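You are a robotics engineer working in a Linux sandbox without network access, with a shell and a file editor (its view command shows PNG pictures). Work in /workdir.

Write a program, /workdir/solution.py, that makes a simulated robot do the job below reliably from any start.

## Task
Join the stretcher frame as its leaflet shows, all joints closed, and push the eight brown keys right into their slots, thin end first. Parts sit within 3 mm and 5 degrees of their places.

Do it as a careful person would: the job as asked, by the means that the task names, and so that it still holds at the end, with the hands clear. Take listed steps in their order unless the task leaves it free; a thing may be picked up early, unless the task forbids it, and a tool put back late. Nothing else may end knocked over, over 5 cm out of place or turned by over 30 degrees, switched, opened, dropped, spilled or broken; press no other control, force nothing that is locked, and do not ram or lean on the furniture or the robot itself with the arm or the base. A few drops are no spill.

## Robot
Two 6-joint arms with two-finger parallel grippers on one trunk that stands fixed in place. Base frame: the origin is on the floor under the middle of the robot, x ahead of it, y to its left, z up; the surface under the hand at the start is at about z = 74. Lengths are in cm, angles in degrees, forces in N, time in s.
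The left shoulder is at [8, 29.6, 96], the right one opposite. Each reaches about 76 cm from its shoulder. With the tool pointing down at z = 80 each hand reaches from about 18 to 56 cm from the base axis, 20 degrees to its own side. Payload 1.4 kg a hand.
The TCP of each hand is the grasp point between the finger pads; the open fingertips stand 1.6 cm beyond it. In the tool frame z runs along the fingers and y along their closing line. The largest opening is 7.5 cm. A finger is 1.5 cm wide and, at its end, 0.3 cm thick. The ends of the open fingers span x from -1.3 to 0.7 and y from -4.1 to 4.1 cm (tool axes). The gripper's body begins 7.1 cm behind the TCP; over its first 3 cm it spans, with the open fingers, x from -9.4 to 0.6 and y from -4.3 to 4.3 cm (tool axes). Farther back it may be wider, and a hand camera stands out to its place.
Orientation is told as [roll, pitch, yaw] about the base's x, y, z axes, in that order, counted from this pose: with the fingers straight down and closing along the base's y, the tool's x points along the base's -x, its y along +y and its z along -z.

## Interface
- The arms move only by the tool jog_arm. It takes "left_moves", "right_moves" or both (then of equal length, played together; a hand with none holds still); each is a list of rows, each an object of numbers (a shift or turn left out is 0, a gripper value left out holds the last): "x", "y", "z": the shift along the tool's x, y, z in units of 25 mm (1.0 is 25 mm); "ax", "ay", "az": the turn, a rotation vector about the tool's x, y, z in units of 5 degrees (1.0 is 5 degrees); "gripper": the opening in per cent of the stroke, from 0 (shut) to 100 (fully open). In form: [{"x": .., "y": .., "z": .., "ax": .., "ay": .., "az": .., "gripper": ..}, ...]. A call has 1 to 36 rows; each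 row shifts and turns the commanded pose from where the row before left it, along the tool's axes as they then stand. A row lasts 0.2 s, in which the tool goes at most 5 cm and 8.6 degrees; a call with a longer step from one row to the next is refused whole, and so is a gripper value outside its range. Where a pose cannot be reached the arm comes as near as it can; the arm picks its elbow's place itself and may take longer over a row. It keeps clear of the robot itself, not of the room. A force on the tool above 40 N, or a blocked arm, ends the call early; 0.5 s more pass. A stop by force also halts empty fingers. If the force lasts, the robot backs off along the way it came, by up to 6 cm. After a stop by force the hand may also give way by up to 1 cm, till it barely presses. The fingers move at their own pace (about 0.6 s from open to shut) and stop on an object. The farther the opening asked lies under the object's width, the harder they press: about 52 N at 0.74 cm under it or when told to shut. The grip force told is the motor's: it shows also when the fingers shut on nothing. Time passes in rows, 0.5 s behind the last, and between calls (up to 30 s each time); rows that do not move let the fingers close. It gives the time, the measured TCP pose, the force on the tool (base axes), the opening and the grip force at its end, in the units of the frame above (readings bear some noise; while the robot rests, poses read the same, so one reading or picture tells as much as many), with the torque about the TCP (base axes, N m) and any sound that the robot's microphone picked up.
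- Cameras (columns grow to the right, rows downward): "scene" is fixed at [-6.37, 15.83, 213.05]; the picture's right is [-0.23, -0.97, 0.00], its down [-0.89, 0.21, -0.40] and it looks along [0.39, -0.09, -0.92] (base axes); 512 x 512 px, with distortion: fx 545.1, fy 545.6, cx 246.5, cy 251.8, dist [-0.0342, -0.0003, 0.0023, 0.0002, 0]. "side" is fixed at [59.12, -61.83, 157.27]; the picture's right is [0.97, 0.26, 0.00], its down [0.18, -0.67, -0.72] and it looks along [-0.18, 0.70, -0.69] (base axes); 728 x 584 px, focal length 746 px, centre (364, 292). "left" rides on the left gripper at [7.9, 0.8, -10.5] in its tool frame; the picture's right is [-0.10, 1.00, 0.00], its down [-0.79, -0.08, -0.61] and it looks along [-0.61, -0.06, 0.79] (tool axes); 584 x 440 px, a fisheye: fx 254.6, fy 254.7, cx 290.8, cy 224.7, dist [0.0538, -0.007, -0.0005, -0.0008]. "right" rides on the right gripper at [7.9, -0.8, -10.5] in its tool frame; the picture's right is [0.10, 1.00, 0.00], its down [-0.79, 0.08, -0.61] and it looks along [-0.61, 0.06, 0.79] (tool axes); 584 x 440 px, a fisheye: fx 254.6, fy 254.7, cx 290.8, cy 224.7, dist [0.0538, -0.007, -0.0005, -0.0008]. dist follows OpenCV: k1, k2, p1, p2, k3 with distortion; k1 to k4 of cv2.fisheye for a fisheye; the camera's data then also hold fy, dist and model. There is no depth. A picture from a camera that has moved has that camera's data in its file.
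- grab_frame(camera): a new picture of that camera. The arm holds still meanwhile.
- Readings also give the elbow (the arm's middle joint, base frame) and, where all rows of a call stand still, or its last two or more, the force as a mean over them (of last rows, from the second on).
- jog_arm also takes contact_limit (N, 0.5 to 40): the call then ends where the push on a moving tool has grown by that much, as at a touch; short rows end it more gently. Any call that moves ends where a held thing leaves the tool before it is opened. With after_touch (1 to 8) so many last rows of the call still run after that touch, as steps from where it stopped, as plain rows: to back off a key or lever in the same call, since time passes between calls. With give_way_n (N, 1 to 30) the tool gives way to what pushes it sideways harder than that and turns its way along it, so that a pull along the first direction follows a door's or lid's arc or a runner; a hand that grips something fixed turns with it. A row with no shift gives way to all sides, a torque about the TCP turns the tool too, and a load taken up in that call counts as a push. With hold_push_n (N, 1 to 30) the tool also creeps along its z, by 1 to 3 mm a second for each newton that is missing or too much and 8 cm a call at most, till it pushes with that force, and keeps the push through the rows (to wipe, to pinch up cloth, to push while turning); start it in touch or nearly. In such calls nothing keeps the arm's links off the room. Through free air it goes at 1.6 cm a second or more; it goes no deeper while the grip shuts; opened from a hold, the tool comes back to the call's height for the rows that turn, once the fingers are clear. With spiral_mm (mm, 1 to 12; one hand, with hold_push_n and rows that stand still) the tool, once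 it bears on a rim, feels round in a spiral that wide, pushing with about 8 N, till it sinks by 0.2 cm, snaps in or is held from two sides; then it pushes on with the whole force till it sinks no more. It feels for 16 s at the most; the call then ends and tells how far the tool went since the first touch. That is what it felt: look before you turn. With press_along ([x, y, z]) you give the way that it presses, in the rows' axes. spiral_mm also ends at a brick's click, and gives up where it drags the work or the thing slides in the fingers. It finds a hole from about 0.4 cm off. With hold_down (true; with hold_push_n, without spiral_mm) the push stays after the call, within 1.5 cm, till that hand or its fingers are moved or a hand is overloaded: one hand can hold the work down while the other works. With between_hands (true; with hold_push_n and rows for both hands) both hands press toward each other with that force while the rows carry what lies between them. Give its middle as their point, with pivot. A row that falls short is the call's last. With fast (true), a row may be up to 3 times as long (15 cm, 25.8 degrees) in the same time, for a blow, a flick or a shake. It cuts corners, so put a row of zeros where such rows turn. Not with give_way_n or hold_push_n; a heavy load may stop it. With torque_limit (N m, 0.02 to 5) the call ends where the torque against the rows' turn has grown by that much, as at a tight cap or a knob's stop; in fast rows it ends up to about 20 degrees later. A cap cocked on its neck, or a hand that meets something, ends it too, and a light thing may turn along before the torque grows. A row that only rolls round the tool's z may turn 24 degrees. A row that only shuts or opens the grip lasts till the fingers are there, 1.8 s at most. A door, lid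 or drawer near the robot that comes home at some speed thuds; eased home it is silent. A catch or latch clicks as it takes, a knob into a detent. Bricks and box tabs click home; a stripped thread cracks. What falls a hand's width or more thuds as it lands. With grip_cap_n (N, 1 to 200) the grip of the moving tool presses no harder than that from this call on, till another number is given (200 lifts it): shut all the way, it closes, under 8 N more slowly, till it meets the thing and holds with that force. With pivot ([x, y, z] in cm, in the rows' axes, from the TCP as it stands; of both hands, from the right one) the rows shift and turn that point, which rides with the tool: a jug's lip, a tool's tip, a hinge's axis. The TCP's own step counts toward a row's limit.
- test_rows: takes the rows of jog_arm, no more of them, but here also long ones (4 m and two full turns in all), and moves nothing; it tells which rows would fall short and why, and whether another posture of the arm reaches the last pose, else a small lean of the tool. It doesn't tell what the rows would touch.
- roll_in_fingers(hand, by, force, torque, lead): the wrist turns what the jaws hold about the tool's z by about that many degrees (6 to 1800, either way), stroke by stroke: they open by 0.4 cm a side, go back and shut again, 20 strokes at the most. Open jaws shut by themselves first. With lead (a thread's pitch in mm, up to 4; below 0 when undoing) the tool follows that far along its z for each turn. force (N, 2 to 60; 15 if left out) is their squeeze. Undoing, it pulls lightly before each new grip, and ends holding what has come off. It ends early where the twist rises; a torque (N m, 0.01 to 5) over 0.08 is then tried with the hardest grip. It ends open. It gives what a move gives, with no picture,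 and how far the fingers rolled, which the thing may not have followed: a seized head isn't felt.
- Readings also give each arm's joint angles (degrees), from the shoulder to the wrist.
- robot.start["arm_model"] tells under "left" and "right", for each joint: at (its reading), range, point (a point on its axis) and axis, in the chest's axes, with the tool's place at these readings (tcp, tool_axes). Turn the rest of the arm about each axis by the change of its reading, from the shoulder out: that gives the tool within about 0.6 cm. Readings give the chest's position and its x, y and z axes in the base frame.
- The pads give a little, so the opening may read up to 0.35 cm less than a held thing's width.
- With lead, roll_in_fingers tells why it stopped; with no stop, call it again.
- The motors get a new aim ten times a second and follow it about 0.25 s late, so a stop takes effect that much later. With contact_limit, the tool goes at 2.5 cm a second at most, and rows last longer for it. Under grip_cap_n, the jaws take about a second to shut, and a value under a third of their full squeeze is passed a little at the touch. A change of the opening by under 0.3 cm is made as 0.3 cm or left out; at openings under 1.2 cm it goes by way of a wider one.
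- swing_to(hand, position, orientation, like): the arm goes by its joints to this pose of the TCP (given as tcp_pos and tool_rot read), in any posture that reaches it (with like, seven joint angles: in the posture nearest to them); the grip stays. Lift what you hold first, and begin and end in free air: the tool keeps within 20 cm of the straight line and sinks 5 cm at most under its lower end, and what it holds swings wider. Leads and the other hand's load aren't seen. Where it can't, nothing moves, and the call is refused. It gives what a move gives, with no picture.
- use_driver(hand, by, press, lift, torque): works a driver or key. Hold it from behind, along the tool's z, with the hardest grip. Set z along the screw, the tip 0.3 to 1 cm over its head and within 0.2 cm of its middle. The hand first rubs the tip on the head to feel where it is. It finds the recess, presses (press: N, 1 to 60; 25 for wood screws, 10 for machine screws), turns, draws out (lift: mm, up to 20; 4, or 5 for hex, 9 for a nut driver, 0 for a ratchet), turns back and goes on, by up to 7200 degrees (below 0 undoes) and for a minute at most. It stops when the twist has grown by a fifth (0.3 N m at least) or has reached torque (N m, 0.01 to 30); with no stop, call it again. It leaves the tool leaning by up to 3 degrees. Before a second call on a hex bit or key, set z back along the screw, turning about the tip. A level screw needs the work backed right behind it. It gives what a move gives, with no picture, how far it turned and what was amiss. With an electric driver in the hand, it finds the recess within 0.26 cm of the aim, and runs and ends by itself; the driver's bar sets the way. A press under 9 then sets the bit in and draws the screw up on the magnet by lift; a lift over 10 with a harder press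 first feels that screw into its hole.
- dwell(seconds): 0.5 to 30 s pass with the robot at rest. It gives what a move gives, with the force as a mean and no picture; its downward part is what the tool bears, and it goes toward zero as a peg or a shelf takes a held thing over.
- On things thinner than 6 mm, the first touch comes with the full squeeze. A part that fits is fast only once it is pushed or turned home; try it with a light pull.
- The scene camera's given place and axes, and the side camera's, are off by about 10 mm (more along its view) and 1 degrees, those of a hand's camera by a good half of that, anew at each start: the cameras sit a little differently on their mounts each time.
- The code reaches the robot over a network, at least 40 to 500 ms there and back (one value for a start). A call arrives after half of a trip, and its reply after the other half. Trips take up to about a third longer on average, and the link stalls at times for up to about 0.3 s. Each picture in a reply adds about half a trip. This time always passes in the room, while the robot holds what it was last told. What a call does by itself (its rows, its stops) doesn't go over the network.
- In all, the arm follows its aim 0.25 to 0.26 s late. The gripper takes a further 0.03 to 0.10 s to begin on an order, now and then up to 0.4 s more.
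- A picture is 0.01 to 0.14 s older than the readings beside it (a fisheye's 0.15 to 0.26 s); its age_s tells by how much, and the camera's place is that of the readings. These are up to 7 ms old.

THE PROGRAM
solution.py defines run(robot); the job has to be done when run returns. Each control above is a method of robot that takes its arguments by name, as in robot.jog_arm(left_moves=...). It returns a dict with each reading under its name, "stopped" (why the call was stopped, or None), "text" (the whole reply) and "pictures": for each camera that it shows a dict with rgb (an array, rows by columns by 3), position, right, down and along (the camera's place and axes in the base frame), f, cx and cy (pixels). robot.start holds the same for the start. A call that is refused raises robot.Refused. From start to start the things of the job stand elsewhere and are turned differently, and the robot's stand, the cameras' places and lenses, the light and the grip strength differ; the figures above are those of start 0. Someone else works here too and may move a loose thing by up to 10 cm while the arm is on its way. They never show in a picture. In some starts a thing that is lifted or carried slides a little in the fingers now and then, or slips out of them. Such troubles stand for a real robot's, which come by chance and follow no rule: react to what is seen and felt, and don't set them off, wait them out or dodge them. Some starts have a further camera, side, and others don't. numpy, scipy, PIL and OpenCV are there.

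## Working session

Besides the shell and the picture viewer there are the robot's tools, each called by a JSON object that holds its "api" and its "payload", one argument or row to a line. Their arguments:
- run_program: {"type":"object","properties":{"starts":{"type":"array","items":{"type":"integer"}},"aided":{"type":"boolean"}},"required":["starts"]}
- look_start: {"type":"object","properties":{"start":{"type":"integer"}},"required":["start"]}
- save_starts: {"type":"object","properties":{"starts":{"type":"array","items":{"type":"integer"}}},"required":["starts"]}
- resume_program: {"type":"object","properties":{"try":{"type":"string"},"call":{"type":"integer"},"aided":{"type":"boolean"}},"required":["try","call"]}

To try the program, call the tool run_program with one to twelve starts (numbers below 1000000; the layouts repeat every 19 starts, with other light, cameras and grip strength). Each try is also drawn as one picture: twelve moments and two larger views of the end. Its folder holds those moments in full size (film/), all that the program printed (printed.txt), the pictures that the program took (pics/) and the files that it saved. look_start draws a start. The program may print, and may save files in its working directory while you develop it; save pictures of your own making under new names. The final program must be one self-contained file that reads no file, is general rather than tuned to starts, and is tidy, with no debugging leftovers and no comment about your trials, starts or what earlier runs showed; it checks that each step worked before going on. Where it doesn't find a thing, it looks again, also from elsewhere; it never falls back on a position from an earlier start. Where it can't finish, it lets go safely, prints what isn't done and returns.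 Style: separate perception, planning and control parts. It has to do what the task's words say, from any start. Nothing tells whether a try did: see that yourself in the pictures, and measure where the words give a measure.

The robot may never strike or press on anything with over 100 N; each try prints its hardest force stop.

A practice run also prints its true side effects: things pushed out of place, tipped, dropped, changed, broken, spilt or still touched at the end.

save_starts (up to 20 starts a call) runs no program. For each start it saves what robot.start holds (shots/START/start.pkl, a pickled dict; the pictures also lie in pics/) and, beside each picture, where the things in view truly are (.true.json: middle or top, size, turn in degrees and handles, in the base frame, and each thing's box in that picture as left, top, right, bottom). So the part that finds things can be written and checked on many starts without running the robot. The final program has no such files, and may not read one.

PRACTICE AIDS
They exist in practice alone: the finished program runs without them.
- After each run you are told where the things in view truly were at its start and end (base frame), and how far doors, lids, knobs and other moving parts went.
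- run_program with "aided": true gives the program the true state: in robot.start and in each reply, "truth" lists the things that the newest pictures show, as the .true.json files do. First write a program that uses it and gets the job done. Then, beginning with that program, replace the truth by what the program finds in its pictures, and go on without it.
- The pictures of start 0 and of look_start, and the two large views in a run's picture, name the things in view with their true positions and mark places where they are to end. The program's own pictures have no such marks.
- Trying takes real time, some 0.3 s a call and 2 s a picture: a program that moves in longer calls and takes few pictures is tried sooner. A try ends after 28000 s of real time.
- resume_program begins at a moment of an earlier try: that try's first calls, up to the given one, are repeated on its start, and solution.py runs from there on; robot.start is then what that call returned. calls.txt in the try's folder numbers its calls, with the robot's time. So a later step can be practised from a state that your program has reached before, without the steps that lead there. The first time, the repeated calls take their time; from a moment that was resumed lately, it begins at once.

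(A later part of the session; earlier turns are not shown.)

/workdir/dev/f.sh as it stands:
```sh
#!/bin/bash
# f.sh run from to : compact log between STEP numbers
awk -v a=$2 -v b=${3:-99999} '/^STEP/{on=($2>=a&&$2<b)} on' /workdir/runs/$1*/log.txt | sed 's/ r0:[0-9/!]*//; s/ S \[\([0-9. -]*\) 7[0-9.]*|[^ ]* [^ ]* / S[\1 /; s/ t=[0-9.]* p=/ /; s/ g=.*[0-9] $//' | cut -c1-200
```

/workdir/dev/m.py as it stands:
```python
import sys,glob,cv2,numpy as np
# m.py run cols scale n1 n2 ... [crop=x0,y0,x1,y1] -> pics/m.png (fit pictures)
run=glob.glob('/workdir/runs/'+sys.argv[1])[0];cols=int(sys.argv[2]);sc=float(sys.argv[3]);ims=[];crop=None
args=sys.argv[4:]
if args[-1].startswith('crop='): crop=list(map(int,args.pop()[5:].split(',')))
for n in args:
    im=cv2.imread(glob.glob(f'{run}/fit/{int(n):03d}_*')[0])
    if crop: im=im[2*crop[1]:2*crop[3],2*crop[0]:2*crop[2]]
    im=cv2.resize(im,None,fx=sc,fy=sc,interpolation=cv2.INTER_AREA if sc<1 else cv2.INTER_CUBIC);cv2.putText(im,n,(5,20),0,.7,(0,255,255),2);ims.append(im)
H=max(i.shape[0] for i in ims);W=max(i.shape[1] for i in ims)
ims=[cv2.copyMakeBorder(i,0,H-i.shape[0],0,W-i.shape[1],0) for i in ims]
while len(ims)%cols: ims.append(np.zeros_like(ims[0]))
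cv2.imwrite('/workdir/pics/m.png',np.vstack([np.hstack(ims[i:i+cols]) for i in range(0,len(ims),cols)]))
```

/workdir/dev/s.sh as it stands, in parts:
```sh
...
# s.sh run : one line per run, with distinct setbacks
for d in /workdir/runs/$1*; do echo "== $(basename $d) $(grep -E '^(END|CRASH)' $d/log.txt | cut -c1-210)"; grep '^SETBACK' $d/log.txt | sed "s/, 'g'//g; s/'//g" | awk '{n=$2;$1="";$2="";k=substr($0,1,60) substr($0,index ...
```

```bash
cd /workdir && cat src/55_space* src/60_plan*
```

```text
# ======================================================================================
# Planning: room for the hand, and paths through it
# ======================================================================================

LEAST_MARGIN = 2.0      # to the joints' limits, in a plan
BLOCKED = 8.0           # the cost of moving a part out of the way first
LOW_LIFT = 1.3          # how high a part is carried over the bare bench
NEAREST_X = 18.0        # how near to the robot's stand a carried part may come


def hand_outline():
    """Points on the shut hand, and the side to which each one goes as the fingers open."""
    rows = []
    depths, *columns = np.array(FINGER_SECTIONS).T
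    for z, side in itertools.product((1.6, 0.9, 0.1, -1.1, -2.5, -3.8, -5.2), (1, -1)):
        x0, x1, inner, outer = (np.interp(z, depths, column) for column in columns)
        rows += [(x, side * outer, z, side) for x in np.linspace(x0, x1, int((x1 - x0) / 1.3) + 2)]
    body = lattice((-9.8, -6.2, -2.6, 1), (-4.7, -1.6, 1.6, 4.7), [-6.8], [0])
    wrist = lattice((-11, -4.5, 2), (-6, 0, 6), (-13, -21), [0])
    camera = lattice((6, 10.5), (-3, 0, 3), (-8.3, -14), [0])
    rows = np.vstack([rows, body, wrist, camera])
    return rows[:, :3], rows[:, 3:] * (0, 0.5, 0)


HAND_POINTS, HAND_SPREAD = hand_outline()


def hand_at(tools, openings):
    """Points on the hand at each pose."""
    local = HAND_POINTS + np.asarray(openings)[..., None, None] * HAND_SPREAD
    return local @ np.swapaxes(tools[..., :3, :3], -1, -2) + tools[..., None, :3, 3]


def in_reach(hand, tools):
    """The poses, drawn toward the arm's base as far as its elbow and wrist need."""
    inward = unit((hand.kinematics.base - tools[..., :3, 3]) * (1, 1, 0))
    for _ in range(20):
        joints = hand.joints_for(tools)
        tools = shifted(tools, 0.4 * inward * ((joints[..., 2:3] < 39) | (joints[..., 3:4] > hand.kinematics.range[3, 1] - 2)))
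    return tools


class Space:
    """Height maps of what is in the way: hard for what stays, soft for what may be there, loose for the parts."""

    def __init__(self, terrain, loose=(), fixed=()):
        self.bench, self.things = terrain.bench, list(loose)
        self.soft = cv2.dilate(terrain.top, disc(2))
        self.hard = np.minimum(self.soft, SURE_HEIGHT)
        self.loose = np.full_like(self.hard, TABLE_Z)
        self.labels = np.zeros(self.hard.shape, np.int32)
        for thing in fixed:
            self.draw(self.hard, thing, 0)
        for index, thing in enumerate(loose):
            self.draw(self.loose, thing, 1 << index)

    def draw(self, heights, thing, label):
        margin = 0 if thing.shape is RACK else 0.25
        for block in apply(thing.pose, thing.shape.corners[thing.shape.material != HOLE]):
            hull = cv2.convexHull(np.stack(cells_of(block)[::-1], 1))
            mask = cv2.fillConvexPoly(np.zeros(heights.shape, np.uint8), hull, 1)
            mask = cv2.polylines(mask, [hull], True, 1, 2 if margin else 1) > 0
            heights[mask] = np.maximum(heights[mask], block[:, 2].max() + margin)
            self.labels[mask] |= label

    def rate(self, hand, tools, openings, least=LEAST_MARGIN):
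        """The cost of having the tool at each pose, and the loose things that it would touch, as bits."""
        margins = np.minimum(hand.margins(tools), hand.margins(shifted(tools, 3 * UP)) + 1)
        cost, touched = np.full(margins.shape, np.inf), np.zeros(margins.shape, np.int32)
        ok = margins >= least
        points = hand_at(tools[ok], np.broadcast_to(openings, margins.shape)[ok])
        cells, z = cells_of(points), points[..., 2]
        touched[ok] = np.bitwise_or.reduce(np.where(z < self.loose[cells], self.labels[cells], 0), -1)
        doubtful = (z < self.soft[cells]).mean(-1)
        cost[ok] = np.where((z < self.hard[cells]).any(-1), np.inf,
                            2 * (doubtful > 0) + 20 * doubtful + (np.maximum(10 - margins[ok], 0) / 6) ** 2)
        return cost + BLOCKED * (touched != 0), touched

    def rate_holds(self, hand, poses, holds):
        """Like rate, for each of the holds on a part at each of the poses."""
        cost, touched = self.rate(hand, poses[..., None, :, :] @ holds.tools, holds.openings)
        return cost + holds.costs, touched

    def free_holds(self, hand, poses, holds):
        """The cost of the holds that touch nothing at these poses."""
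        cost, touched = self.rate_holds(hand, poses, holds)
        return np.where(touched, np.inf, cost)

    def named(self, bits):
        return [thing for index, thing in enumerate(self.things) if bits >> index & 1]

    def room(self):
        """The distance from each cell to the nearest thing."""
        free = np.maximum(self.hard, self.loose) <= TABLE_Z
        return cv2.distanceTransform(free.astype(np.uint8), cv2.DIST_L2, 5) * CELL

    def rise(self, points, clearance, heights=None):
        """How far each row of points must rise to clear what lies under it."""
        cells = cells_of(points)
        under = np.maximum(self.hard, self.loose)[cells] if heights is None else heights[cells]
        return (under + clearance - points[..., 2]).max(-1)

    def travel(self, hand, target, opening):
        """Poses for the empty hand on its way to the target, by its joints and over everything."""
        start, end = hand.joints, hand.kinematics.solve(hand.reading_for(target))
        count = int(max(np.abs(end - start).max() / 8, norm(target[:3, 3] - hand.tool[:3, 3]) / 3)) + 2
        tools = np.array([hand.tool_at(joints) for joints in np.linspace(start, end, count)])
        points = hand_at(tools, max(opening, hand.opening))
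        way = np.r_[0, np.cumsum(np.linalg.norm(np.diff(tools[:, :3, 3], axis=0), axis=1))]
        doubt = np.minimum(self.rise(points, 1.0, self.soft), np.minimum(way, way[-1] - way))
        lifts = maximum_filter1d(np.maximum(self.rise(points, 1.5), 0), 3)
        return list(in_reach(hand, shifted(tools, np.maximum(lifts, doubt)[:, None] * UP))) + [target]

    def carry(self, hand, thing, goal):
        """Poses for the hand that take the thing in it to right above a goal, or None if there is no way."""
        to_tool, start = inverse(thing.grip), thing.pose
        base = hand.kinematics.base
        first, last = hand.joints, hand.joints_for(goal @ to_tool)
        expected = (last - first)[[0, 5]] @ hand.kinematics.axes[[0, 5], 2]
        turn = expected + wrap(yaw_of(goal) - yaw_of(start) - expected)
        tilt = rot_vector(level(start, 0)[:3, :3].T @ start[:3, :3])
        ends = np.array([start[:2, 3], goal[:2, 3]])
        vias = [ends.mean(0)] + list(base[:2] + lattice((30, 36, 42), (-18, -12, -6, 0, 6)) * (1, np.sign(base[1])))
        options = []
        for via in vias:
            legs = np.linalg.norm(ends - via, axis=1)
            spin = abs(turn) / 6
            for share in (0, 1) if via is not vias[0] else (0,):
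                marks = np.cumsum([0, legs[0] + spin * (1 - share) / 2, spin * share, legs[1] + spin * (1 - share) / 2])
                marks += np.arange(4) * 1e-3
                steps = np.linspace(0, marks[-1], int(marks[-1] / 1.5) + 2)
                x, y = (np.interp(steps, marks, (a, b, b, c)) for a, b, c in zip(ends[0], via, ends[1]))
                yaw = yaw_of(start) + turn * np.interp(steps, marks, (0, (1 - share) / 2, (1 + share) / 2, 1))
                tilts = Rotation.from_rotvec(np.outer(1 - steps / marks[-1], tilt), degrees=True).as_matrix()
                poses = flat(x, y, TABLE_Z, yaw)
                poses[:, :3, :3] = poses[:, :3, :3] @ tilts
                load = apply(poses, footprint(thing.shape))
                lifts = np.maximum(self.rise(load, LOW_LIFT), self.rise(hand_at(poses @ to_tool, hand.opening), 0.9))
                lifts = maximum_filter1d(lifts, 5)
                lifts[0], lifts[-1] = (max(lift, p[2, 3] + 0.8 - TABLE_Z) for lift, p in zip(lifts[[0, -1]], (start, goal)))
                tools = shifted(poses, lifts[:, None] * UP) @ to_tool
                doubt = (self.rise(load + lifts[:, None, None] * UP, 0, self.soft) > 0).sum()
                smooth = np.abs(np.diff(hand.joints_for(tools), axis=0)).max() < 40
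                if smooth and hand.margins(tools).min() >= -1 and load[..., 0].min() > NEAREST_X:
                    options.append((marks[-1] + 2 * lifts.max() + 30 * doubt, list(tools)))
        return min(options, key=lambda option: option[0])[1] if options else None


# ======================================================================================
# Planning: where to build, how to get each part there, and where to look from
# ======================================================================================

REGRASP = 3.0       # the cost of laying a part down and taking it again

Grasp = namedtuple("Grasp", "name hold cost blockers")
Pull = namedtuple("Pull", "name hold length result cost blockers")


def rest_height(shape):
    return TABLE_Z + shape.corners[0, :, 2].max()


class Route:
    """The cheapest way to get a part to one of some goals, by way of free spots; without goals, to any free spot.

    A goal is a list of poses that the part passes in one hold; it is carried to the first of them.
    """

    def __init__(self, planner, thing, goals=(), clear=()):
        self.hands, self.thing, self.goals = planner.world.hands, thing, goals
        self.space = space = planner.space(thing)
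        upright, self.holds = holds_for(thing.shape)
        self.spots, price = planner.spots(thing.shape, space, clear)
        places = np.array([space.free_holds(hand, self.spots, upright) for hand in self.hands.values()])
        self.goal_space = planner.space(*planner.world.keys) if thing.shape is KEY else space
        final = np.full((len(HANDS), len(upright.costs)), np.inf)
        for goal in goals:
            final = np.minimum(final, [self.goal_space.free_holds(hand, np.array(goal), upright).max(0)
                                       for hand in self.hands.values()])
        self.to_go = price if not goals else np.full(len(price), np.inf)
        for _ in range(3):
            by_spot = (places + self.to_go[:, None]).min(1, initial=np.inf)
            if goals:
                onward = np.minimum(final, by_spot)
                self.to_go = (places + onward[:, None]).min((0, 2)) + REGRASP + price
        repeats = len(self.holds.costs) // len(upright.costs)
        may_finish = (self.holds.skews == 0) | (thing.shape is not KEY)
        self.onward = np.minimum(np.where(may_finish, np.tile(final, repeats), np.inf), np.tile(by_spot, repeats))
        self.to_go = self.to_go + 0.02 * np.linalg.norm(self.spots[:, :2, 3] - thing.pose[:2, 3], axis=1)

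    def grasp(self, most_skew):
        """The best hold to begin with, or None if the part can't be taken where it lies."""
        options = []
        for (name, hand), onward in zip(self.hands.items(), self.onward):
            cost, touched = self.space.rate_holds(hand, self.thing.pose, self.holds)
            cost = np.where(np.abs(self.holds.skews) > most_skew, np.inf, cost + onward)
            best = cost.argmin()
            options.append(Grasp(name, self.holds[best], cost[best], self.space.named(touched[best])))
        best = min(options, key=lambda option: option.cost)
        return best if np.isfinite(best.cost) else None

    def destination(self, name, may_finish):
        """With the part in hand: where to take it, the path, and whether that is a goal."""
        hand, to_tool = self.hands[name], inverse(self.thing.grip)
        options = []
        for goal in self.goals if may_finish else ():
            cost, touched = self.goal_space.rate(hand, np.array(goal) @ to_tool, hand.opening + 1.3, 0.0)
            options.append((np.inf if touched.any() else cost.max(), goal[0], True))
        cost, touched = self.space.rate(hand, shifted(self.spots @ to_tool, 0.4 * UP), hand.opening + 1.3, 1.0)
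        cost = np.where(touched, np.inf, cost) + self.to_go
        options += [(cost[k], self.spots[k], False) for k in np.argsort(cost)[:12]]
        for cost, where, is_goal in sorted(options, key=lambda option: option[0]):
            path = self.space.carry(hand, self.thing, where) if np.isfinite(cost) else None
            if path:
                return where, path, is_goal
        raise Setback("no way to carry the part on")


class Planner:
    """Chooses the frame's site, holds, pulls and viewpoints from what is believed."""

    def __init__(self, eyes):
        self.eyes, self.world = eyes, eyes.world
        self.site = None        # the stamped bar's pose in the finished frame
        self.wait = LEAST_WAIT  # how far from it the other long bar waits
        self.joined = []        # the parts that are in the frame, which stay
        self.viewed = []

    def space(self, *without):
        things = [thing for thing in self.world.things if thing not in without]
        fixed = [thing for thing in things if thing in self.joined or thing.shape is RACK]
        return Space(self.eyes.terrain, [thing for thing in things if thing not in fixed], fixed)

    def choose_site(self):
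        """Finds the place on the bare bench at which the hands do all the joining and keying most easily."""
        space = Space(self.eyes.terrain, fixed=[self.world.rack])
        sites = flat(*lattice(np.arange(42, 64, 0.75), np.arange(-34, 35, 2), [BAR_Z], 90 + np.arange(-12, 13, 4)).T)
        around = lattice(np.linspace(-22.5, 22.5, 31), np.linspace(-4, LEAST_WAIT + 1.5, 18), [0])
        cells = cells_of(apply(sites, around))
        sites = sites[(space.bench[cells] & (space.hard[cells] <= TABLE_Z)).all(1)]
        if not len(sites):
            raise Setback("no room on the bench for the frame")
        longs = [Body(LONG, home) for home in (pose(), CLOSING_HOME)]
        shorts = [Body(SHORT, home) for home in SHORT_HOMES]
        tasks = [(bar.pose, holds_for(bar.shape)[0]) for bar in longs + shorts]
        for slot in slots_of(longs, shorts):
            tasks += [(slot.key_at(KEY_ENTRY + 0.6), holds_for(KEY)[0]), (slot.key_at(KEY_HOME), squeezes_for(slot.corner))]
        cost = np.zeros(len(sites))
        for where, holds in tasks:
            each = [space.rate_holds(hand, sites @ where, holds)[0].min(1) for hand in self.world.hands.values()]
            cost += np.minimum(np.min(each, 0), 50)
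        cost += 0.05 * np.abs(np.degrees(np.arctan2(sites[:, 1, 0], sites[:, 0, 0])) - 90)
        self.site, self.wait = sites[cost.argmin()], LEAST_WAIT
        while self.wait < LEAST_WAIT + 2:
            cells = cells_of(apply(self.site @ flat(0, self.wait + 1.0, 0), footprint(LONG)))
            if not (space.bench[cells] & (space.hard[cells] <= TABLE_Z)).all():
                break
            self.wait += 0.25
        return cost.min()

    def lanes(self):
        """The strips in which the three short pieces are laid down and slid home."""
        return [Zone(self.site @ flat(at, FRAME_DEPTH / 2 + STAGING_GAP, 0, 90), np.array([9.3, 3.9]))
                for at in (CORNER_AT, 0, -CORNER_AT)]

    def waiting_place(self):
        return self.site @ flat(0, self.wait, 0, 180)

    def spots(self, shape, space, clear):
        """Free level poses for a part outside the zones to keep clear, and a price for each."""
        rows = lattice(CORNER_AT / 6 * np.arange(-22, 23), self.wait / 8 * np.arange(-4, 11),
                       [rest_height(shape) - BAR_Z], np.arange(0, 360, 30))
        spots = level(self.site, BAR_Z) @ flat(*rows.T)
        points = apply(spots, footprint(shape))
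        cells = cells_of(points)
        room = space.room()[cells].min(1)
        wider = [Zone(zone.pose, zone.half + 0.25) for zone in clear]
        free = space.bench[cells].all(1) & (room > (1.8 if shape is KEY else 0.2)) & ~within(points, wider)
        price = 0.4 * np.maximum(3 - room, 0)
        if shape is not KEY:
            later = self.lanes() + zones_at(LONG, self.site, 0.55) + zones_at(LONG, self.waiting_place(), 0.55)
            price += 2.0 * sum(within(points, [zone]) for zone in later)
        return spots[free], price[free]

    def lying_in(self, zones, *without):
        """The loose parts that reach into these zones."""
        return [thing for thing in self.space(*without).things if within(apply(thing.pose, footprint(thing.shape)), zones)]

    def hold_for(self, poses, holds, *without):
        """The best hold that serves at all of these poses of a part."""
        space, options = self.space(*without), []
        for name, hand in self.world.hands.items():
            cost, touched = space.rate_holds(hand, np.array(poses), holds)
            best = cost.max(0).argmin()
            bits = np.bitwise_or.reduce(touched[:, best])
            options.append(Grasp(name, holds[best], cost[:, best].max(), space.named(bits)))
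        best = min(options, key=lambda option: option.cost)
        if not np.isfinite(best.cost):
            raise Setback("no hand reaches the part")
        return best

    def pull_for(self, bar, most_skew):
        """The best way to draw a bar that lies too far off toward an arm."""
        space, hooks, holds = self.space(bar), hooks_for(bar.shape), holds_for(bar.shape)[1]
        allowed = np.abs(holds.skews) <= most_skew
        places, sides = np.round(hooks.tools[:, :3, :] @ (0.1, 0, 0.6, 1), 1)[:, 0], np.sign(hooks.skews)
        options = []
        for name, hand in self.world.hands.items():
            side = np.sign((bar.pose[:3, 3] - hand.kinematics.base) @ bar.pose[:3, 1])
            cost, touched = space.rate_holds(hand, bar.pose @ pose((0, 0.3 * side, 0)), hooks)
            for at, length in itertools.product(np.unique(places), (2.5, 4.5, 7.0)):
                best = np.where((places == at) & (sides == side), cost, np.inf).argmin()
                poses = [bar.pose @ drawn(bar.shape, at, -side * part) for part in np.linspace(0.5, length + 0.7, 5)]
                if not np.isfinite(cost[best]) or places[best] != at or abs(yaw_of(inverse(bar.pose) @ poses[-1])) > 30:
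                    continue
                cells = cells_of(apply(np.array(poses), footprint(bar.shape)))
                if not space.bench[cells].all() or (space.hard[cells] > TABLE_Z).any():
                    continue
                result = bar.pose @ drawn(bar.shape, at, -side * length)
                after = min(min(space.rate_holds(other, result, holds)[0][allowed].min(),
                                14 - 0.3 * min(other.margins(result @ holds.tools[allowed]).max(), 0))
                            for other in self.world.hands.values())
                bits = touched[best] | np.bitwise_or.reduce(space.labels[cells], None)
                options.append(Pull(name, hooks[best], length, result,
                                    cost[best] + after + BLOCKED * (bits != 0), space.named(bits)))
        if not options:
            raise Setback("a part lies out of reach")
        return min(options, key=lambda option: option.cost)

    def viewpoint(self, points, normal, names=HANDS, height=86.0):
        """The hand and pose from which to see these points of a face best, other than those used lately."""
        space, options = self.space(), []
        for name in names:
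            hand = self.world.hands[name]
            tools = shifted(view_poses(), (*hand.kinematics.base[:2], height))
            cameras = tools @ hand.mount
            rays = points - cameras[:, None, :3, 3]
            pixels = hand.lens.pixels(rays @ cameras[:, :3, :3])
            fingers = Body(gripper_shape(7.5, 0.6), inverse(hand.mount), rides=True)
            clear = cv2.erode((hand.lens.usable & ~silhouette(hand.lens, [fingers]).astype(bool)).astype(np.uint8), disc(12))
            facing = np.maximum(-unit(rays) @ normal, 0)
            worth = (sample(clear, pixels) * facing ** 1.5 * 25 / np.maximum(np.linalg.norm(rays, axis=-1), 20)).mean(1)
            cost = space.rate(hand, tools, 7.5, 6.0)[0] + 50 * (space.rise(hand_at(tools, 7.5), 2.5) > 0)
            for used in self.viewed[-5:]:
                cost += 8 * np.exp(-np.linalg.norm(cameras[:, :3, 3] - used, axis=1) / 6)
            score = worth - 0.03 * cost
            options.append((score.max(), name, tools[score.argmax()]))
        _, name, tool = max(options, key=lambda option: option[0])
        self.viewed.append((tool @ self.world.hands[name].mount)[:3, 3])
        return name, tool


def drawn(shape, at, length):
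    """How a bar moves, in its own frame, when it is drawn sideways at this place: off its middle, it swings."""
    if at == 0:
        return pose((0, length, 0))
    arm = np.sign(at) * np.hypot(at, 0.95 * shape.half[0])
    return flat(at - arm, 0, 0, np.degrees(length / arm)) @ pose((arm - at, 0, 0))


@functools.cache
def view_poses():
    """Poses to look from, about an arm's base and at height 0."""
    rows = lattice(np.arange(24, 65, 6), np.arange(-70, 71, 10), (-90, -45, 0, 45, 90), (0, 20, 40))
    return np.array([flat(0, 0, 0, swing) @ pose((radius, 0, 0), rot((0, -lean, 0)) @ rot((0, 0, yaw)) @ TOOL_DOWN)
                     for radius, swing, yaw, lean in rows])
```

```bash
cd /workdir && dev/f.sh 028_start0 584 707 | grep -v '^      #' | sed 's/ grip \[[^]]*\]//' | cut -c1-190
```

```text
STEP 584 t=846.9 s3[-0.01  0.05 -0.12] s5[0.27 0.12 0.21] b4[ 0.13  0.12 -0.11] L2[0.04 0.22 0.14] keys 2.40 2.38 2.39
 bring k9[29.07 -6.32 74.25|-0.0 -0.0 -125.0]
  take k9[29.07 -6.32 74.25|-0.0 -0.0 -125.0] left hold(at-2.1 flip1 p0 sk0)
    look 587 left 0.2s S1:33/33! L2:7/7! s3:10/10 b4:115/116! s5:65/69! k7:10/18! k8:5/15!
    look 591 left 0.2s S1:33/33! L2:7/7! s3:10/10! b4:115/116! s5:65/69! k7:10/18! k8:5/15!
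    look 595 left 0.2s S1:33/33! L2:7/7! s3:10/10! b4:115/116! s5:65/69! k7:10/18! k8:5/15!
    look 601 left 0.2s S1:33/33! L2:7/7! s3:10/10! b4:115/116! s5:65/69! k7:10/18! k8:5/15! k9:34/34
      held k9 [29.06 -6.28 75.38|0.1 -0.7 -125.0] T[30.6, -6.1, 75.4] 146.0
    look 603 left 0.3s S1:96/107 L2:216/217 s3:62/62 b4:134/136 s5:169/172 k9:34/34
      held k9 [41.78 39.69 76.82|-0.1 -0.0 178.6] T[42.8, 39.9, 76.7] 89.0 tip [-1.12  0.21  1.13] open 0.22
  enter left slot(L2,-13.2)
    look 607 left 0.3s S1:84/91 L2:208/209 s3:45/45 b4:137/138 s5:147/156 k9:36/36
      held k9 [41.89 39.93 75.75|-0.1 -0.5 178.4] T[42.9, 40.1, 75.7] 89.0 tip [-1.24 -0.04  0.07] open 0.19
  aim left slot(L2,-13.2) 0.07
    look 611 left 0.3s S1:75/85 L2:211/212 s3:49/49 b4:126/126 s5:128/138 k9:28/28
      held k9 [40.97 40.00 75.65|-0.0 -0.6 178.6] T[42.0, 40.2, 75.6] 89.0 tip [-0.32 -0.06 -0.02] open 0.19
    look 615 left 0.3s S1:75/85 L2:213/214 s3:50/50 b4:125/125 s5:125/141 k9:30/30
      held k9 [41.01 40.03 75.90|-0.0 -0.5 178.5] T[42.0, 40.2, 75.8] 89.0 tip [-0.38 -0.09  0.22] open 0.19
    look 619 left 0.3s S1:74/84 L2:213/214 s3:51/51 b4:124/124 s5:124/140 k9:27/28
      held k9 [40.93 40.01 75.83|-0.1 -0.7 178.5] T[41.9, 40.2, 75.7] 89.0 tip [-0.28 -0.09  0.17] open 0.19
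  advance left slot(L2,-13.2) 0.8
    look 621 left 0.3s S1:62/70 L2:215/216 s3:54/54 b4:113/113 s5:122/130 k9:24/25
      held k9 [40.10 39.88 75.68|0.1 -0.6 178.4] T[41.1, 40.1, 75.7] 89.0 tip [0.32 0.03 0.01] open 0.43
    look 623 left 0.3s S1:78/86 L2:205/206 s3:48/48 b4:128/129 s5:131/148 k9:36/36
      held k9 [41.30 40.11 75.84|-0.0 -1.0 178.3] T[42.3, 40.3, 75.8] 89.0 tip [-0.87 -0.23  0.18] open 0.45
  aim left slot(L2,-13.2) -0.12
    look 627 left 0.3s S1:71/80 L2:211/211 s3:50/50 b4:122/122 s5:137/141 k9:28/28
      held k9 [40.75 39.87 75.42|0.1 -1.1 178.3] T[41.7, 40.1, 75.4] 89.0 tip [-0.32  0.02 -0.22] open 0.45
    look 631 left 0.3s S1:74/79 L2:212/212 s3:50/50 b4:122/122 s5:135/139 k9:28/28
      held k9 [40.78 39.87 75.66|0.1 -1.0 178.3] T[41.8, 40.1, 75.6] 89.0 tip [-0.35  0.02  0.  ] open 0.45
    look 635 left 0.3s S1:70/79 L2:212/212 s3:51/51 b4:122/122 s5:137/139 k9:27/28
      held k9 [40.70 39.86 75.57|0.0 -1.0 178.3] T[41.7, 40.1, 75.5] 89.0 tip [-0.28  0.04 -0.07] open 0.46
  advance left slot(L2,-13.2) 0.8
    look 637 left 0.3s S1:60/63 L2:200/200 s3:54/54 b4:113/113 s5:148/150 k9:25/26
      held k9 [39.78 39.78 75.39|-0.0 -0.6 178.6] T[40.9, 39.9, 75.4] 89.0 tip [-0.01  0.22 -0.28] open 1.09
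    look 639 left 0.3s S1:73/84 L2:194/195 s3:48/48 b4:138/138 s5:160/168 k9:32/34
      held k9 [41.00 39.99 75.68|-0.1 -2.7 178.4] T[42.0, 40.2, 75.7] 89.0 tip [-1.21 -0.03  0.11] open 1.13
  aim left slot(L2,-13.2) 0.26
    look 643 left 0.3s S1:62/70 L2:201/201 s3:54/54 b4:118/119 s5:152/154 k9:26/27
      held k9 [40.13 39.83 75.74|-0.1 -2.8 178.1] T[41.1, 40.0, 75.7] 89.0 tip [-0.34  0.12  0.17] open 1.14
    look 647 left 0.3s S1:68/75 L2:201/201 s3:56/56 b4:117/118 s5:149/152 k9:27/27
      held k9 [40.01 39.94 75.89|-0.1 -3.0 178.2] T[41.0, 40.1, 75.9] 89.0 tip [-0.22  0.03  0.33] open 1.15
    look 651 left 0.3s S1:66/75 L2:199/199 s3:54/54 b4:118/120 s5:149/153 k9:26/28
      held k9 [40.14 39.98 75.86|-0.2 -2.7 178.2] T[41.2, 40.1, 75.8] 89.0 tip [-0.36  0.    0.28] open 1.15
  advance left slot(L2,-13.2) 0.8
    look 653 left 0.3s S1:57/58 L2:313/318 s3:57/57 b4:101/102 s5:131/131 k9:19/19
      held k9 [39.01 39.79 75.50|-0.1 -2.7 178.4] T[40.1, 39.9, 75.6] 89.0 tip [ 0.76  0.19 -0.08] open 1.16
  advance left slot(L2,-13.2) 1.75
    look 655 left 0.3s S1:54/56 L2:326/327 s3:65/65 b4:91/91 s5:110/112 k9:13/15
      held k9 [38.05 39.83 75.59|-0.3 -2.3 178.4] T[39.1, 40.0, 75.6] 89.0 tip [ 1.63  0.13 -0.01] open 1.28
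    look 658 left 0.3s S1:80/91 L2:329/332 s3:87/87 b4:100/101 s5:122/125
STEP 658 t=944.8 s3[-0.04  0.04 -0.19] s5[ 0.15  0.16 -0.07] b4[ 0.02  0.13 -0.11] L2[0.15 0.74 1.71] keys 2.36 2.38 2.41 1.63
  slide L2[35.58 26.84 75.69|-0.2 0.0 -90.1] left hold(at3.1 flip0 p0 sk0) c0.2
  take L2[35.58 26.84 75.69|-0.2 0.0 -90.1] left hold(at3.1 flip0 p0 sk0)
    look 660 left 0.3s S1:177/179 L2:149/149 s3:87/87! b4:183/185 s5:122/125! k7:6/16!
    look 665 left 0.3s S1:157/159 L2:83/87 s3:87/87! b4:215/215 s5:122/125! k7:8/16!
      held L2 [35.57 26.86 75.70|0.1 0.1 -90.2] T[36.8, 26.9, 75.7] 90.0 misfit [0.15 0.77 1.6 ] off 0.07 S[53.13 26.15 88.2]
  ease left
  glide left 0.5
    look 670 left 0.2s S1:157/159 L2:100/106 s3:87/87! b4:214/219 s5:122/125! k7:8/14
      held L2 [35.75 26.82 75.70|0.0 0.0 -90.2] T[36.9, 26.9, 75.7] 90.0 misfit [0.14 0.67 1.58] off 0.04 S[53.21 26.13 88.2]
  glide left -0.45
    look 674 left 0.2s S1:144/156 L2:94/104 s3:87/87! b4:188/201 s5:122/125!
      held L2 [36.82 26.69 75.70|0.0 0.0 -90.6] T[37.9, 26.8, 75.7] 90.0 misfit [0.33 0.2  0.19] off 0.09 S[53.81 26.13 89.2]
  glide left -0.45
    look 676 left 0.2s S1:147/156 L2:97/106 s3:87/87! b4:189/202 s5:122/125!
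      held L2 [37.34 26.58 75.70|0.0 0.0 -89.9] T[38.4, 26.6, 75.7] 91.0 misfit [0.35 0.2  0.07] off 0.08 S[54.35 26.24 90.0]
    look 680 left 0.4s S1:177/185 L2:143/150 s3:6/6 b4:172/182 s5:122/125! k11:2/14!
STEP 680 t=971.8 s3[ 0.03  0.12 -0.79] s5[ 0.25  0.01 -0.66] b4[ 0.18  0.12 -0.93] L2[0.51 0.2  0.04] keys 2.36 2.38
 bring k9[38.08 39.85 75.61|-0.4 -2.0 178.1]
  take k9[38.08 39.85 75.61|-0.4 -2.0 178.1] left hold(at-2.1 flip1 p0 sk0)
    look 682 left 0.5s S1:58/70 L2:336/341 s3:91/96 b4:83/83 s5:68/82 k9:6/22! k11:2/14!
    look 685 left 0.5s S1:56/58 L2:333/340 s3:91/95 b4:77/77 s5:72/72 k9:8/24! k11:2/14!
    look 689 left 0.5s S1:55/57 L2:339/345 s3:91/96 b4:76/76 s5:69/72 k9:7/22! k11:2/14!
    look 695 left 0.5s S1:50/52 L2:231/342 s3:90/95 b4:77/78 s5:40/85! k7:8/14 k9:7/22! k11:2/14!
      held k9 [38.08 39.83 76.51|-0.5 -1.7 178.9] T[40.8, 39.8, 76.3] 90.0 tip [ 3.25 -0.02  0.89] open 0.41
    look 697 left 1.5s s3:90/95! b4:0/38! s5:0/188! k7:8/14! k9:3/41! k11:2/14! LOST S1 LOST L2 LOST k8
      held k9 [43.10 36.53 75.82|-0.7 -1.1 89.4] T[44.0, 35.1, 75.7] 20.0
  lay left [43.26 35.76 74.25|0.0 0.0 86.0]
    look 704 left 1.5s L2:113/148 s3:90/95! b4:56/142! s5:0/87! k7:8/14! k11:2/14! LOST S1 LOST k8 LOST k9
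    look 706 left 1.2s L2:124/171 s3:90/95! b4:53/136! s5:0/148! k7:8/14! k11:2/14! LOST S1 LOST k8
STEP 706 t=1007.1 s3[ 0.02  0.22 -0.86] s5[ 0.21  0.27 -0.74] keys 2.26
  view [54.25 26.26 74.  ]
    look 708 left 1.4s L2:236/301 s3:90/95! b4:68/118 s5:105/145 k7:8/14! k11:2/14! LOST S1 LOST k8
```

```bash
cd /workdir && cat > dev/k.sh <<'E'
#!/bin/bash
# k.sh run : key entries in brief
for d in /workdir/runs/$1*; do echo "== $(basename $d)"; awk '/^  enter/{printf "\n%s %s:",$2,$3;on=1} /^STEP/{on=0} on&&/^  aim/{printf " AIM"} on&&/^  advance/{printf " ADV"} on&&/ tip /{s=$0;sub(/.* tip /,"",s);gsub(/  +/," ",s);sub(/\[ /,"[",s);sub(/ open /,"o",s);gsub(/0\./,".",s);printf " %s",s} END{print ""}' $d/log.txt; done
E
chmod +x dev/k.sh; dev/k.sh 028; dev/f.sh 028_start3 680 746 | grep -v '^      #' | sed 's/ grip \[[^]]*\]//' | cut -c1-190 | tail -32
```

```text
== 028_start0

left slot(S1,13.2): [-1.31 .04 -.13]o.12 AIM [-.47 -.04 -.16]o.13 [-.51 -.08 .01]o.13 [-.27 -.03 .14]o.13 ADV [.7 -.07 .11]o.13 ADV [1.68 -.1 .08]o.15
left slot(S1,-13.2): [-1. .02 -.02]o.18 AIM [-.36 .04 .01]o.18 ADV [.73 -.05 .03]o.21 ADV [1.55 -.04 .05]o.19
left slot(L2,13.2): [-1.23 -.08 -.03]o.22 AIM [-.49 -.07 .07]o.22 [-.47 .09 .18]o.22 [-.21 -. -.03]o.22 ADV [.8 -.14 -.06]o.23 ADV [1.61 -.07 -.02]o.25
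left slot(L2,-13.2): [-1.24 -.04 .07]o.19 AIM [-.32 -.06 -.02]o.19 [-.38 -.09 .22]o.19 [-.28 -.09 .17]o.19 ADV [.32 .03 .01]o.43 [-.87 -.23 .18]o.45 AIM [-.32 .02 -.22]o.45 [-.35 .02 . ]o.45 [-.28 .04 -.07]o.46 ADV [-.01 .22 -.28]o1.09 [-1.21 -.03 .11]o1.13 AIM [-.34 .12 .17]o1.14 [-.22 .03 .33]o1.15 [-.36 . .28]o1.15 ADV [.76 .19 -.08]o1.16 ADV [1.63 .13 -.01]o1.28
== 028_start14

left slot(S2,13.2): [-1.3 .04 .06]o.13 AIM [-.51 .09 -.11]o.12 [-.33 .01 .08]o.12 ADV [.03 -.03 .32]o.73 [-1.08 -.19 .07]o.76 AIM [-.26 -.05 -.09]o.77 [-.27 .02 -.09]o.77 [-.32 .03 -.13]o.78 ADV [.74 .14 -.04]o.81 ADV [1.59 .11 -.03]o.80
== 028_start2

== 028_start3

left slot(S1,13.2): [-1.17 .06 .05]o.04 AIM [-.38 .04 .05]o.06 ADV [.74 -. -.04]o.08 ADV [1.79 . .01]o.08
left slot(S1,-13.2): [-1.25 -.08 .02]o.11 AIM [-.57 .1 -.1 ]o.12 [-.22 -.1 .19]o.12 [-.4 .05 .01]o.13 ADV [.83 -.14 .18]o.18 ADV [1.73 -.06 .12]o.18
right slot(L2,13.2): [-1.24 .02 -.22]o.18 AIM [-.22 .16 -.04]o.17 [-.27 .1 -.09]o.16 [-.32 .03 .02]o.15 ADV [.86 .12 -.07]o.13 ADV [1.67 .05 .06]o.09
left slot(L2,-13.2): [-1.23 -.08 .07]o.17 AIM [-.28 -.06 .03]o.16 [-.37 -.01 .09]o.17 ADV [.68 . .16]o.17 ADV [1.71 -.01 .15]o.18
right slot(s5,3.2): [-1.25 -.08 -.07]o.12 AIM [-.47 -.02 .02]o.14 [-.38 .05 .12]o.15 ADV [-.16 .16 -.01]o.07 [-.62 .18 .33]o.07 AIM [-.36 .09 -.11]o.10 [-.27 -.08 -.27]o.13 [-.35 -.05 -.22]o.14 ADV [.65 -.04 -.36]o.18 ADV [1.73 .14 -.36]o.16
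right slot(s5,-3.2): [-1.44 .03 .22]o.39 AIM [-.24 -.16 .01]o.39 [-.23 -.06 -.04]o.40 [-.34 .04 .08]o.40 ADV [.75 -.25 -.1 ]o.40 ADV [1.65 -.31 -.03]o.42
    look 711 right 0.5s S1:160/174 L2:129/159 s3:130/134! b4:6/6 s5:154/169 k6:27/28 k10:9/29!
      held k6 [33.74 3.97 75.72|0.1 -0.9 -96.5] T[32.0, 3.9, 75.7] 87.0 tip [-0.34  0.04  0.08] open 0.40
  advance right slot(s5,-3.2) 0.8
    look 713 right 0.5s S1:151/167 L2:132/157 s3:130/134! b4:6/6 s5:226/238 k6:21/22 k10:12/22!
      held k6 [33.46 2.86 75.54|-0.1 -0.8 -96.5] T[32.0, 3.9, 75.7] 86.0 tip [ 0.75 -0.25 -0.1 ] open 0.40
  advance right slot(s5,-3.2) 1.75
    look 715 right 0.4s S1:139/150 L2:122/145 s3:130/134! b4:6/6! s5:229/235 k6:15/16 k10:9/17!
      held k6 [33.38 1.94 75.67|0.2 0.3 -96.3] T[35.5, 1.2, 75.7] 175.0 tip [ 1.65 -0.31 -0.03] open 0.42
    look 718 right 0.5s S1:139/151 L2:149/163 s3:130/134! b4:11/11 s5:221/222 k10:6/17!
STEP 718 t=1113.2 s3[ 0.07  0.08 -0.29] s5[ 0.05  0.36 -0.41] b4[ 0.11  0.27 -0.49] L2[ 0.14  0.56 -1.09] keys 2.40 2.41 2.41 2.35 2.42 1.68
  slide L2[27.78 17.93 75.70|-0.2 0.1 -90.3] left hold(at3.1 flip0 p0 sk0) c0.2
  take L2[27.78 17.93 75.70|-0.2 0.1 -90.3] left hold(at3.1 flip0 p0 sk0)
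    look 721 left 0.3s S1:187/188 L2:145/147 s3:130/134! b4:166/169 s5:8/9
    look 726 left 0.4s S1:155/156 L2:83/83 s3:130/134! b4:203/218 s5:9/9 k10:9/17!
      held L2 [27.71 17.93 75.69|-0.2 0.2 -90.6] T[29.9, 17.2, 75.7] 89.0 misfit [ 0.15  0.64 -1.29] off 0.01 S[45.16 18.01 90.7]
  ease left
  glide left 0.5
    look 731 left 0.2s S1:162/162 L2:96/103 s3:130/134! b4:197/201 s5:9/9!
      held L2 [27.90 17.96 75.70|-0.0 0.0 -90.2] T[30.0, 17.2, 75.7] 90.0 misfit [ 0.17  0.53 -1.02] off 0.06 S[45.23 18.04 90.8]
  glide left -0.45
    look 735 left 0.2s S1:147/150 L2:99/113 s3:130/134! b4:171/186 s5:9/9!
      held L2 [28.84 17.90 75.70|0.0 0.0 -88.9] T[30.9, 17.1, 75.7] 91.0 misfit [0.03 0.16 0.07] off 0.03 S[45.80 18.17 91.0]
  glide left -0.45
    look 738 left 0.2s S1:148/164 L2:100/112 s3:130/134! b4:188/204 s5:9/9!
      held L2 [29.47 17.87 75.70|0.0 0.0 -88.5] T[31.5, 17.1, 75.7] 91.0 misfit [0.03 0.14 0.08] off 0.04 S[46.41 18.27 91.5]
    look 742 left 1.0s S1:175/190 L2:140/144 s3:130/134! b4:161/176 s5:6/6 LOST k9
STEP 742 t=1150.1 s3[-0.04  0.05 -0.05] s5[-0.13  0.04 -0.11] b4[0.02 0.09 0.08] L2[0.13 0.09 0.07] keys 2.40 2.41 2.43 1.68
  view [29.39  4.72 74.  ]
    look 745 right 0.9s S1:85/95 L2:179/195 s3:130/134! b4:61/61 s5:52/70 LOST k9
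STEP 745 t=1162.6 s3[-0.04  0.06  0.21] s5[-0.08 -0.25  0.09] b4[0.01 0.08 0.13] L2[-0.03  0.09  0.08] keys 2.40 2.41 2.43 1.66
  survey
    look 747 scene 2.8s S1:126/138 L2:98/152 s3:51/62 b4:45/50 s5:46/55 k13:2/6! LOST k9
```

```bash
cd /workdir && dev/f.sh 028_start14 469 526 | sed 's/ grip \[[^]]*\]//' | cut -c1-170 | grep -v '^      #4[78]'; python3 dev/m.py 028_start14 3 0.42 490 493 495 498 500 507
```

```text
STEP 469 t=685.5 s3[0.02 0.05 0.17] s5[-0.09  0.01  0.01] b4[-0.05  0.03  0.18] L1[-0.01  0.1  -0.01] keys 2.39
 bring k11[49.90 -16.92 75.87|-0.0 0.0 -83.2]
  take k11[49.90 -16.92 75.87|-0.0 0.0 -83.2] right hold(at-1.9 flip0 p0 sk0)
    look 472 right 0.1s L1:161/161! S2:144/151! s3:108/116! b4:6/6! s5:12/12! k8:18/31!
    look 474 right 0.1s L1:161/161! S2:144/151! s3:108/116! b4:6/6! s5:12/12! k8:18/31!
    look 475 right 0.1s L1:161/161! S2:144/151! s3:108/116! b4:6/6! s5:12/12! k8:18/31!
    look 479 right 0.1s L1:161/161! S2:144/151! s3:108/116! b4:6/6! s5:12/12! k8:18/31! k11:37/37
      held k11 [50.10 -17.02 77.16|-0.1 -0.7 -81.1] T[50.4, -17.6, 77.3] -172.0
    look 481 right 0.2s L1:92/107 S2:34/35 s3:108/116! b4:6/6! s5:112/126 k8:18/31! k11:28/28
      held k11 [39.12 -6.87 75.39|-0.2 2.6 -60.3] T[39.4, -7.4, 75.5] -151.0
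  lay right [39.05 -6.67 74.25|0.0 0.0 -60.0]
    look 488 right 0.2s L1:75/91 S2:38/38 s3:108/116! b4:6/6! s5:78/93 k8:18/31!
    look 490 right 0.2s L1:85/101 S2:67/68 s3:108/116! b4:6/6! s5:73/89 k8:18/31!
STEP 490 t=717.5 s3[-0.01  0.08  0.33] s5[-0.03 -0.04  0.28] b4[-0.07  0.01  0.34] L1[-0.09  0.08  0.14] keys 2.39
 bring k11[39.02 -6.77 74.25|-0.0 0.0 -62.3]
  take k11[39.02 -6.77 74.25|-0.0 0.0 -62.3] left hold(at-1.9 flip0 p7 sk0)
      #491 r n=25 [17.61, -53.38, 97.04] r=[-2.7, -0.4, -2.3] F=[1.2, -1.5, 0.6] w=3.0
      #492 l n=30 [37.67, -6.19, 78.89] r=[0.0, -9.5, -62.1] F=[-1.3, 0.5, -0.3] w=3.17
    look 493 left 0.9s L1:83/85 S2:16/16 s3:108/116! b4:6/6! s5:96/96 k8:18/31! LOST k11
SETBACK 493 the part has moved ['key_up', 'g', 'bring', 'g', 'take', 'hover']
      #494 l n=4 [37.23, -6.01, 80.75] r=[0.0, -9.3, -62.3] F=[0.3, -1.1, -1.6] w=3.17
    look 495 left 0.9s L1:78/91 S2:29/29 s3:108/116! b4:6/6! s5:95/95 k8:18/31! k10:2/7! LOST k11
STEP 495 t=733.4 s3[0.02 0.09 0.25] s5[-0.    0.06  0.17] b4[-0.04  0.05  0.26] L1[-0.04  0.14  0.1 ] keys 2.39
  view [39.02 -6.77 74.  ]
      #496 l n=29 [18.22, 51.87, 97.01] r=[1.6, -0.9, 0.5] F=[0.0, -0.4, -0.3] w=3.17
      #497 r n=23 [42.64, -8.97, 88.11] r=[1.9, -1.9, -17.1] F=[-3.3, -1.3, -0.3] w=7.47
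    look 498 right 0.9s L1:112/121 S2:110/111 s3:108/116! b4:67/69 s5:90/98 k8:18/31!
STEP 498 t=746.5 s3[0.05 0.07 0.26] s5[-0.01  0.02  0.14] b4[0.13 0.03 0.23] L1[-0.04  0.1   0.1 ] keys 2.39
 bring k11[44.89 -10.52 73.97|-0.3 1.5 -60.9]
  pull k11[44.89 -10.52 73.97|-0.3 1.5 -60.9] right hold(at0.1 flip0 p0 sk30) c15.0
      #499 r n=11 [46.3, -10.23, 79.7] r=[32.3, 1.9, -62.8] F=[1.3, 0.9, -0.5] w=0.0
    look 500 right 0.2s L1:112/121! S2:78/78 s3:108/116! b4:67/69! s5:58/58 k8:18/31! k9:4/7
      #501 r n=3 [46.54, -10.27, 78.6] r=[33.4, 1.9, -62.8] F=[-0.3, -0.2, 0.9] w=0.0
      #502 r n=1 [46.45, -10.35, 78.36] r=[33.4, 1.9, -62.9] F=[0.2, -0.3, 1.5] w=0.0
      #503 r n=6 [46.44, -10.43, 77.03] r=[33.4, 1.9, -62.9] F=[-0.2, -0.5, 1.1] w=0.0
      #504 r n=7 [46.12, -10.42, 76.1] r=[33.8, 2.6, -62.6] F=[-2.0, -2.3, 7.3] w=0.0
      #505 r n=8 [44.48, -11.42, 76.23] r=[35.4, 2.5, -62.8] F=[1.5, 0.8, 0.5] w=0.0
      #506 r n=8 [43.8, -11.69, 80.59] r=[33.8, 2.2, -63.0] F=[-0.2, 0.2, -1.4] w=0.0
    look 507 right 0.2s L1:112/121! S2:74/74 s3:108/116! b4:67/69! s5:59/60 k8:18/31! k9:4/7!
STEP 507 t=762.1 s3[0.04 0.07 0.29] s5[-0.02  0.01  0.16] b4[0.11 0.02 0.26] L1[-0.06  0.09  0.14] keys 2.39
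 bring k11[43.26 -11.36 73.99|-0.3 1.5 -61.1]
  pull k11[43.26 -11.36 73.99|-0.3 1.5 -61.1] right hold(at-8.4 flip1 p0 sk42) c16.0
      #508 r n=29 [40.1, -3.22, 79.01] r=[-44.1, -4.0, 116.3] F=[-0.5, -1.1, 1.4] w=0.0
    look 509 right 0.3s L1:112/121! S2:94/100 s3:108/116! b4:28/29 s5:95/97 k8:0/6! k9:4/7!
      #510 r n=4 [40.1, -3.2, 77.36] r=[-44.2, -3.4, 116.7] F=[-0.2, -1.0, 0.8] w=0.0
      #511 r n=6 [40.06, -3.2, 76.12] r=[-44.2, -3.3, 116.7] F=[-2.3, -0.7, 3.2] w=0.0
      #512 r n=7 [40.07, -3.37, 75.86] r=[-46.5, -2.2, 116.0] F=[-20.0, -6.4, 25.0] w=0.0
      #513 r n=8 [38.59, -3.81, 75.97] r=[-48.4, -3.5, 117.1] F=[2.7, 1.6, 2.1] w=0.0
      #514 r n=8 [37.62, -4.67, 79.83] r=[-44.8, -2.8, 117.0] F=[0.2, 1.2, -1.6] w=0.0
    look 515 right 0.3s L1:12/16 S2:94/101 s3:6/6 b4:38/38 s5:92/98 k8:3/8! k9:4/7!
      #516 r n=5 [35.79, -5.65, 82.41] r=[-44.9, -3.0, 117.3] F=[0.3, 1.6, -0.8] w=0.0
    look 517 right 0.2s L1:24/24 S2:102/107 s3:25/29 b4:47/48 s5:84/84 k9:4/7!
STEP 517 t=782.3 s3[0.03 0.04 0.24] s5[-0.02 -0.    0.13] b4[0.08 0.04 0.12] L1[-0.06  0.06  0.16] keys 2.39
 bring k11[43.25 -11.25 73.99|0.1 1.6 -60.7]
  pull k11[43.25 -11.25 73.99|0.1 1.6 -60.7] right hold(at-8.4 flip1 p0 sk38) c15.6
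      #518 r n=5 [40.24, -3.03, 79.17] r=[-41.3, -3.6, 116.8] F=[-1.6, -0.7, 0.3] w=0.0
    look 519 right 0.2s L1:24/24! S2:107/111 s3:25/29! b4:30/32 s5:99/99 k9:4/7!
      #520 r n=4 [40.07, -3.22, 77.27] r=[-40.2, -3.2, 117.0] F=[-1.1, -1.3, 0.4] w=0.0
      #521 r n=1 [40.17, -3.21, 77.31] r=[-40.4, -3.4, 116.9] F=[-0.3, 0.1, 0.5] w=0.0
      #522 r n=6 [40.14, -3.23, 76.11] r=[-40.7, -3.0, 116.8] F=[-3.3, -1.5, 5.9] w=0.0
      #523 r n=7 [40.37, -3.27, 76.24] r=[-43.9, -1.7, 115.9] F=[-0.1, -0.4, 1.7] w=0.0 g=0.0 EVENT ['stopped in row 7 (right hand): the force on the tool passed its limi
SETBACK 523 stopped in row 7 (right hand): the force on the tool passed its limit at 42 N (the readings are from after the stop); the commanded pose is now the measured o
      #524 r n=9 [35.57, -5.64, 81.86] r=[-42.9, -2.2, 116.5] F=[0.7, 0.8, -1.2] w=0.0
    look 525 right 0.2s L1:28/31 S2:104/109 s3:20/21 b4:44/45 s5:83/83 k9:4/7!
STEP 525 t=794.3 s3[0.04 0.06 0.18] s5[-0.03  0.02  0.02] b4[0.08 0.09 0.1 ] L1[-0.05  0.06  0.16] keys 2.39
 bring k11[43.25 -11.26 73.99|0.6 1.5 -60.4]
  pull k11[43.25 -11.26 73.99|0.6 1.5 -60.4] right hold(at-8.4 flip1 p0 sk38) c15.6
      #526 r n=5 [39.82, -3.24, 78.56] r=[-40.6, -3.9, 117.2] F=[-2.3, -0.8, 2.1] w=0.0
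    look 527 right 0.2s L1:28/31! S2:104/109 s3:20/21! b4:31/33 s5:99/101 k9:4/7!
      #528 r n=3 [40.02, -3.1, 77.28] r=[-40.4, -3.6, 117.1] F=[-0.4, -0.8, 0.8] w=0.0
      #529 r n=1 [40.17, -3.11, 77.26] r=[-40.9, -3.2, 116.7] F=[-0.3, 1.0, -0.2] w=0.0
      #530 r n=1 [40.18, -3.14, 77.26] r=[-40.9, -3.2, 116.7] F=[0.4, -0.1, -0.6] w=0.0
    look 531 right 0.2s L1:28/31! S2:94/97 s3:20/21! b4:24/27 s5:97/98 k9:4/7!
      #532 r n=1 [40.2, -3.06, 77.33] r=[-41.0, -3.2, 116.8] F=[0.2, 0.8, -1.9] w=0.0
      #533 r n=6 [40.11, -3.1, 76.24] r=[-40.9, -3.1, 116.8] F=[-0.9, -1.9, 2.4] w=0.0
      #534 r n=7 [40.09, -3.3, 75.95] r=[-42.9, -2.0, 116.0] F=[-16.4, -5.4, 24.7] w=0.0
      #535 r n=8 [38.6, -3.78, 76.09] r=[-45.2, -3.5, 117.1] F=[2.8, 1.7, 2.4] w=0.0
      #536 r n=8 [37.67, -4.64, 79.91] r=[-41.5, -2.8, 116.9] F=[0.0, -0.9, -0.8] w=0.0
    look 537 right 0.3s L1:14/14 S2:102/107 s3:20/21! b4:35/38 s5:97/97 k8:3/8! k9:4/7!
      #538 r n=4 [35.97, -5.68, 81.89] r=[-40.5, -3.1, 117.1] F=[0.5, -0.7, -1.6] w=0.0
    look 539 right 0.3s L1:29/31 S2:104/110 s3:16/17 b4:43/46 s5:87/88 k8:3/8! k9:4/7!
```

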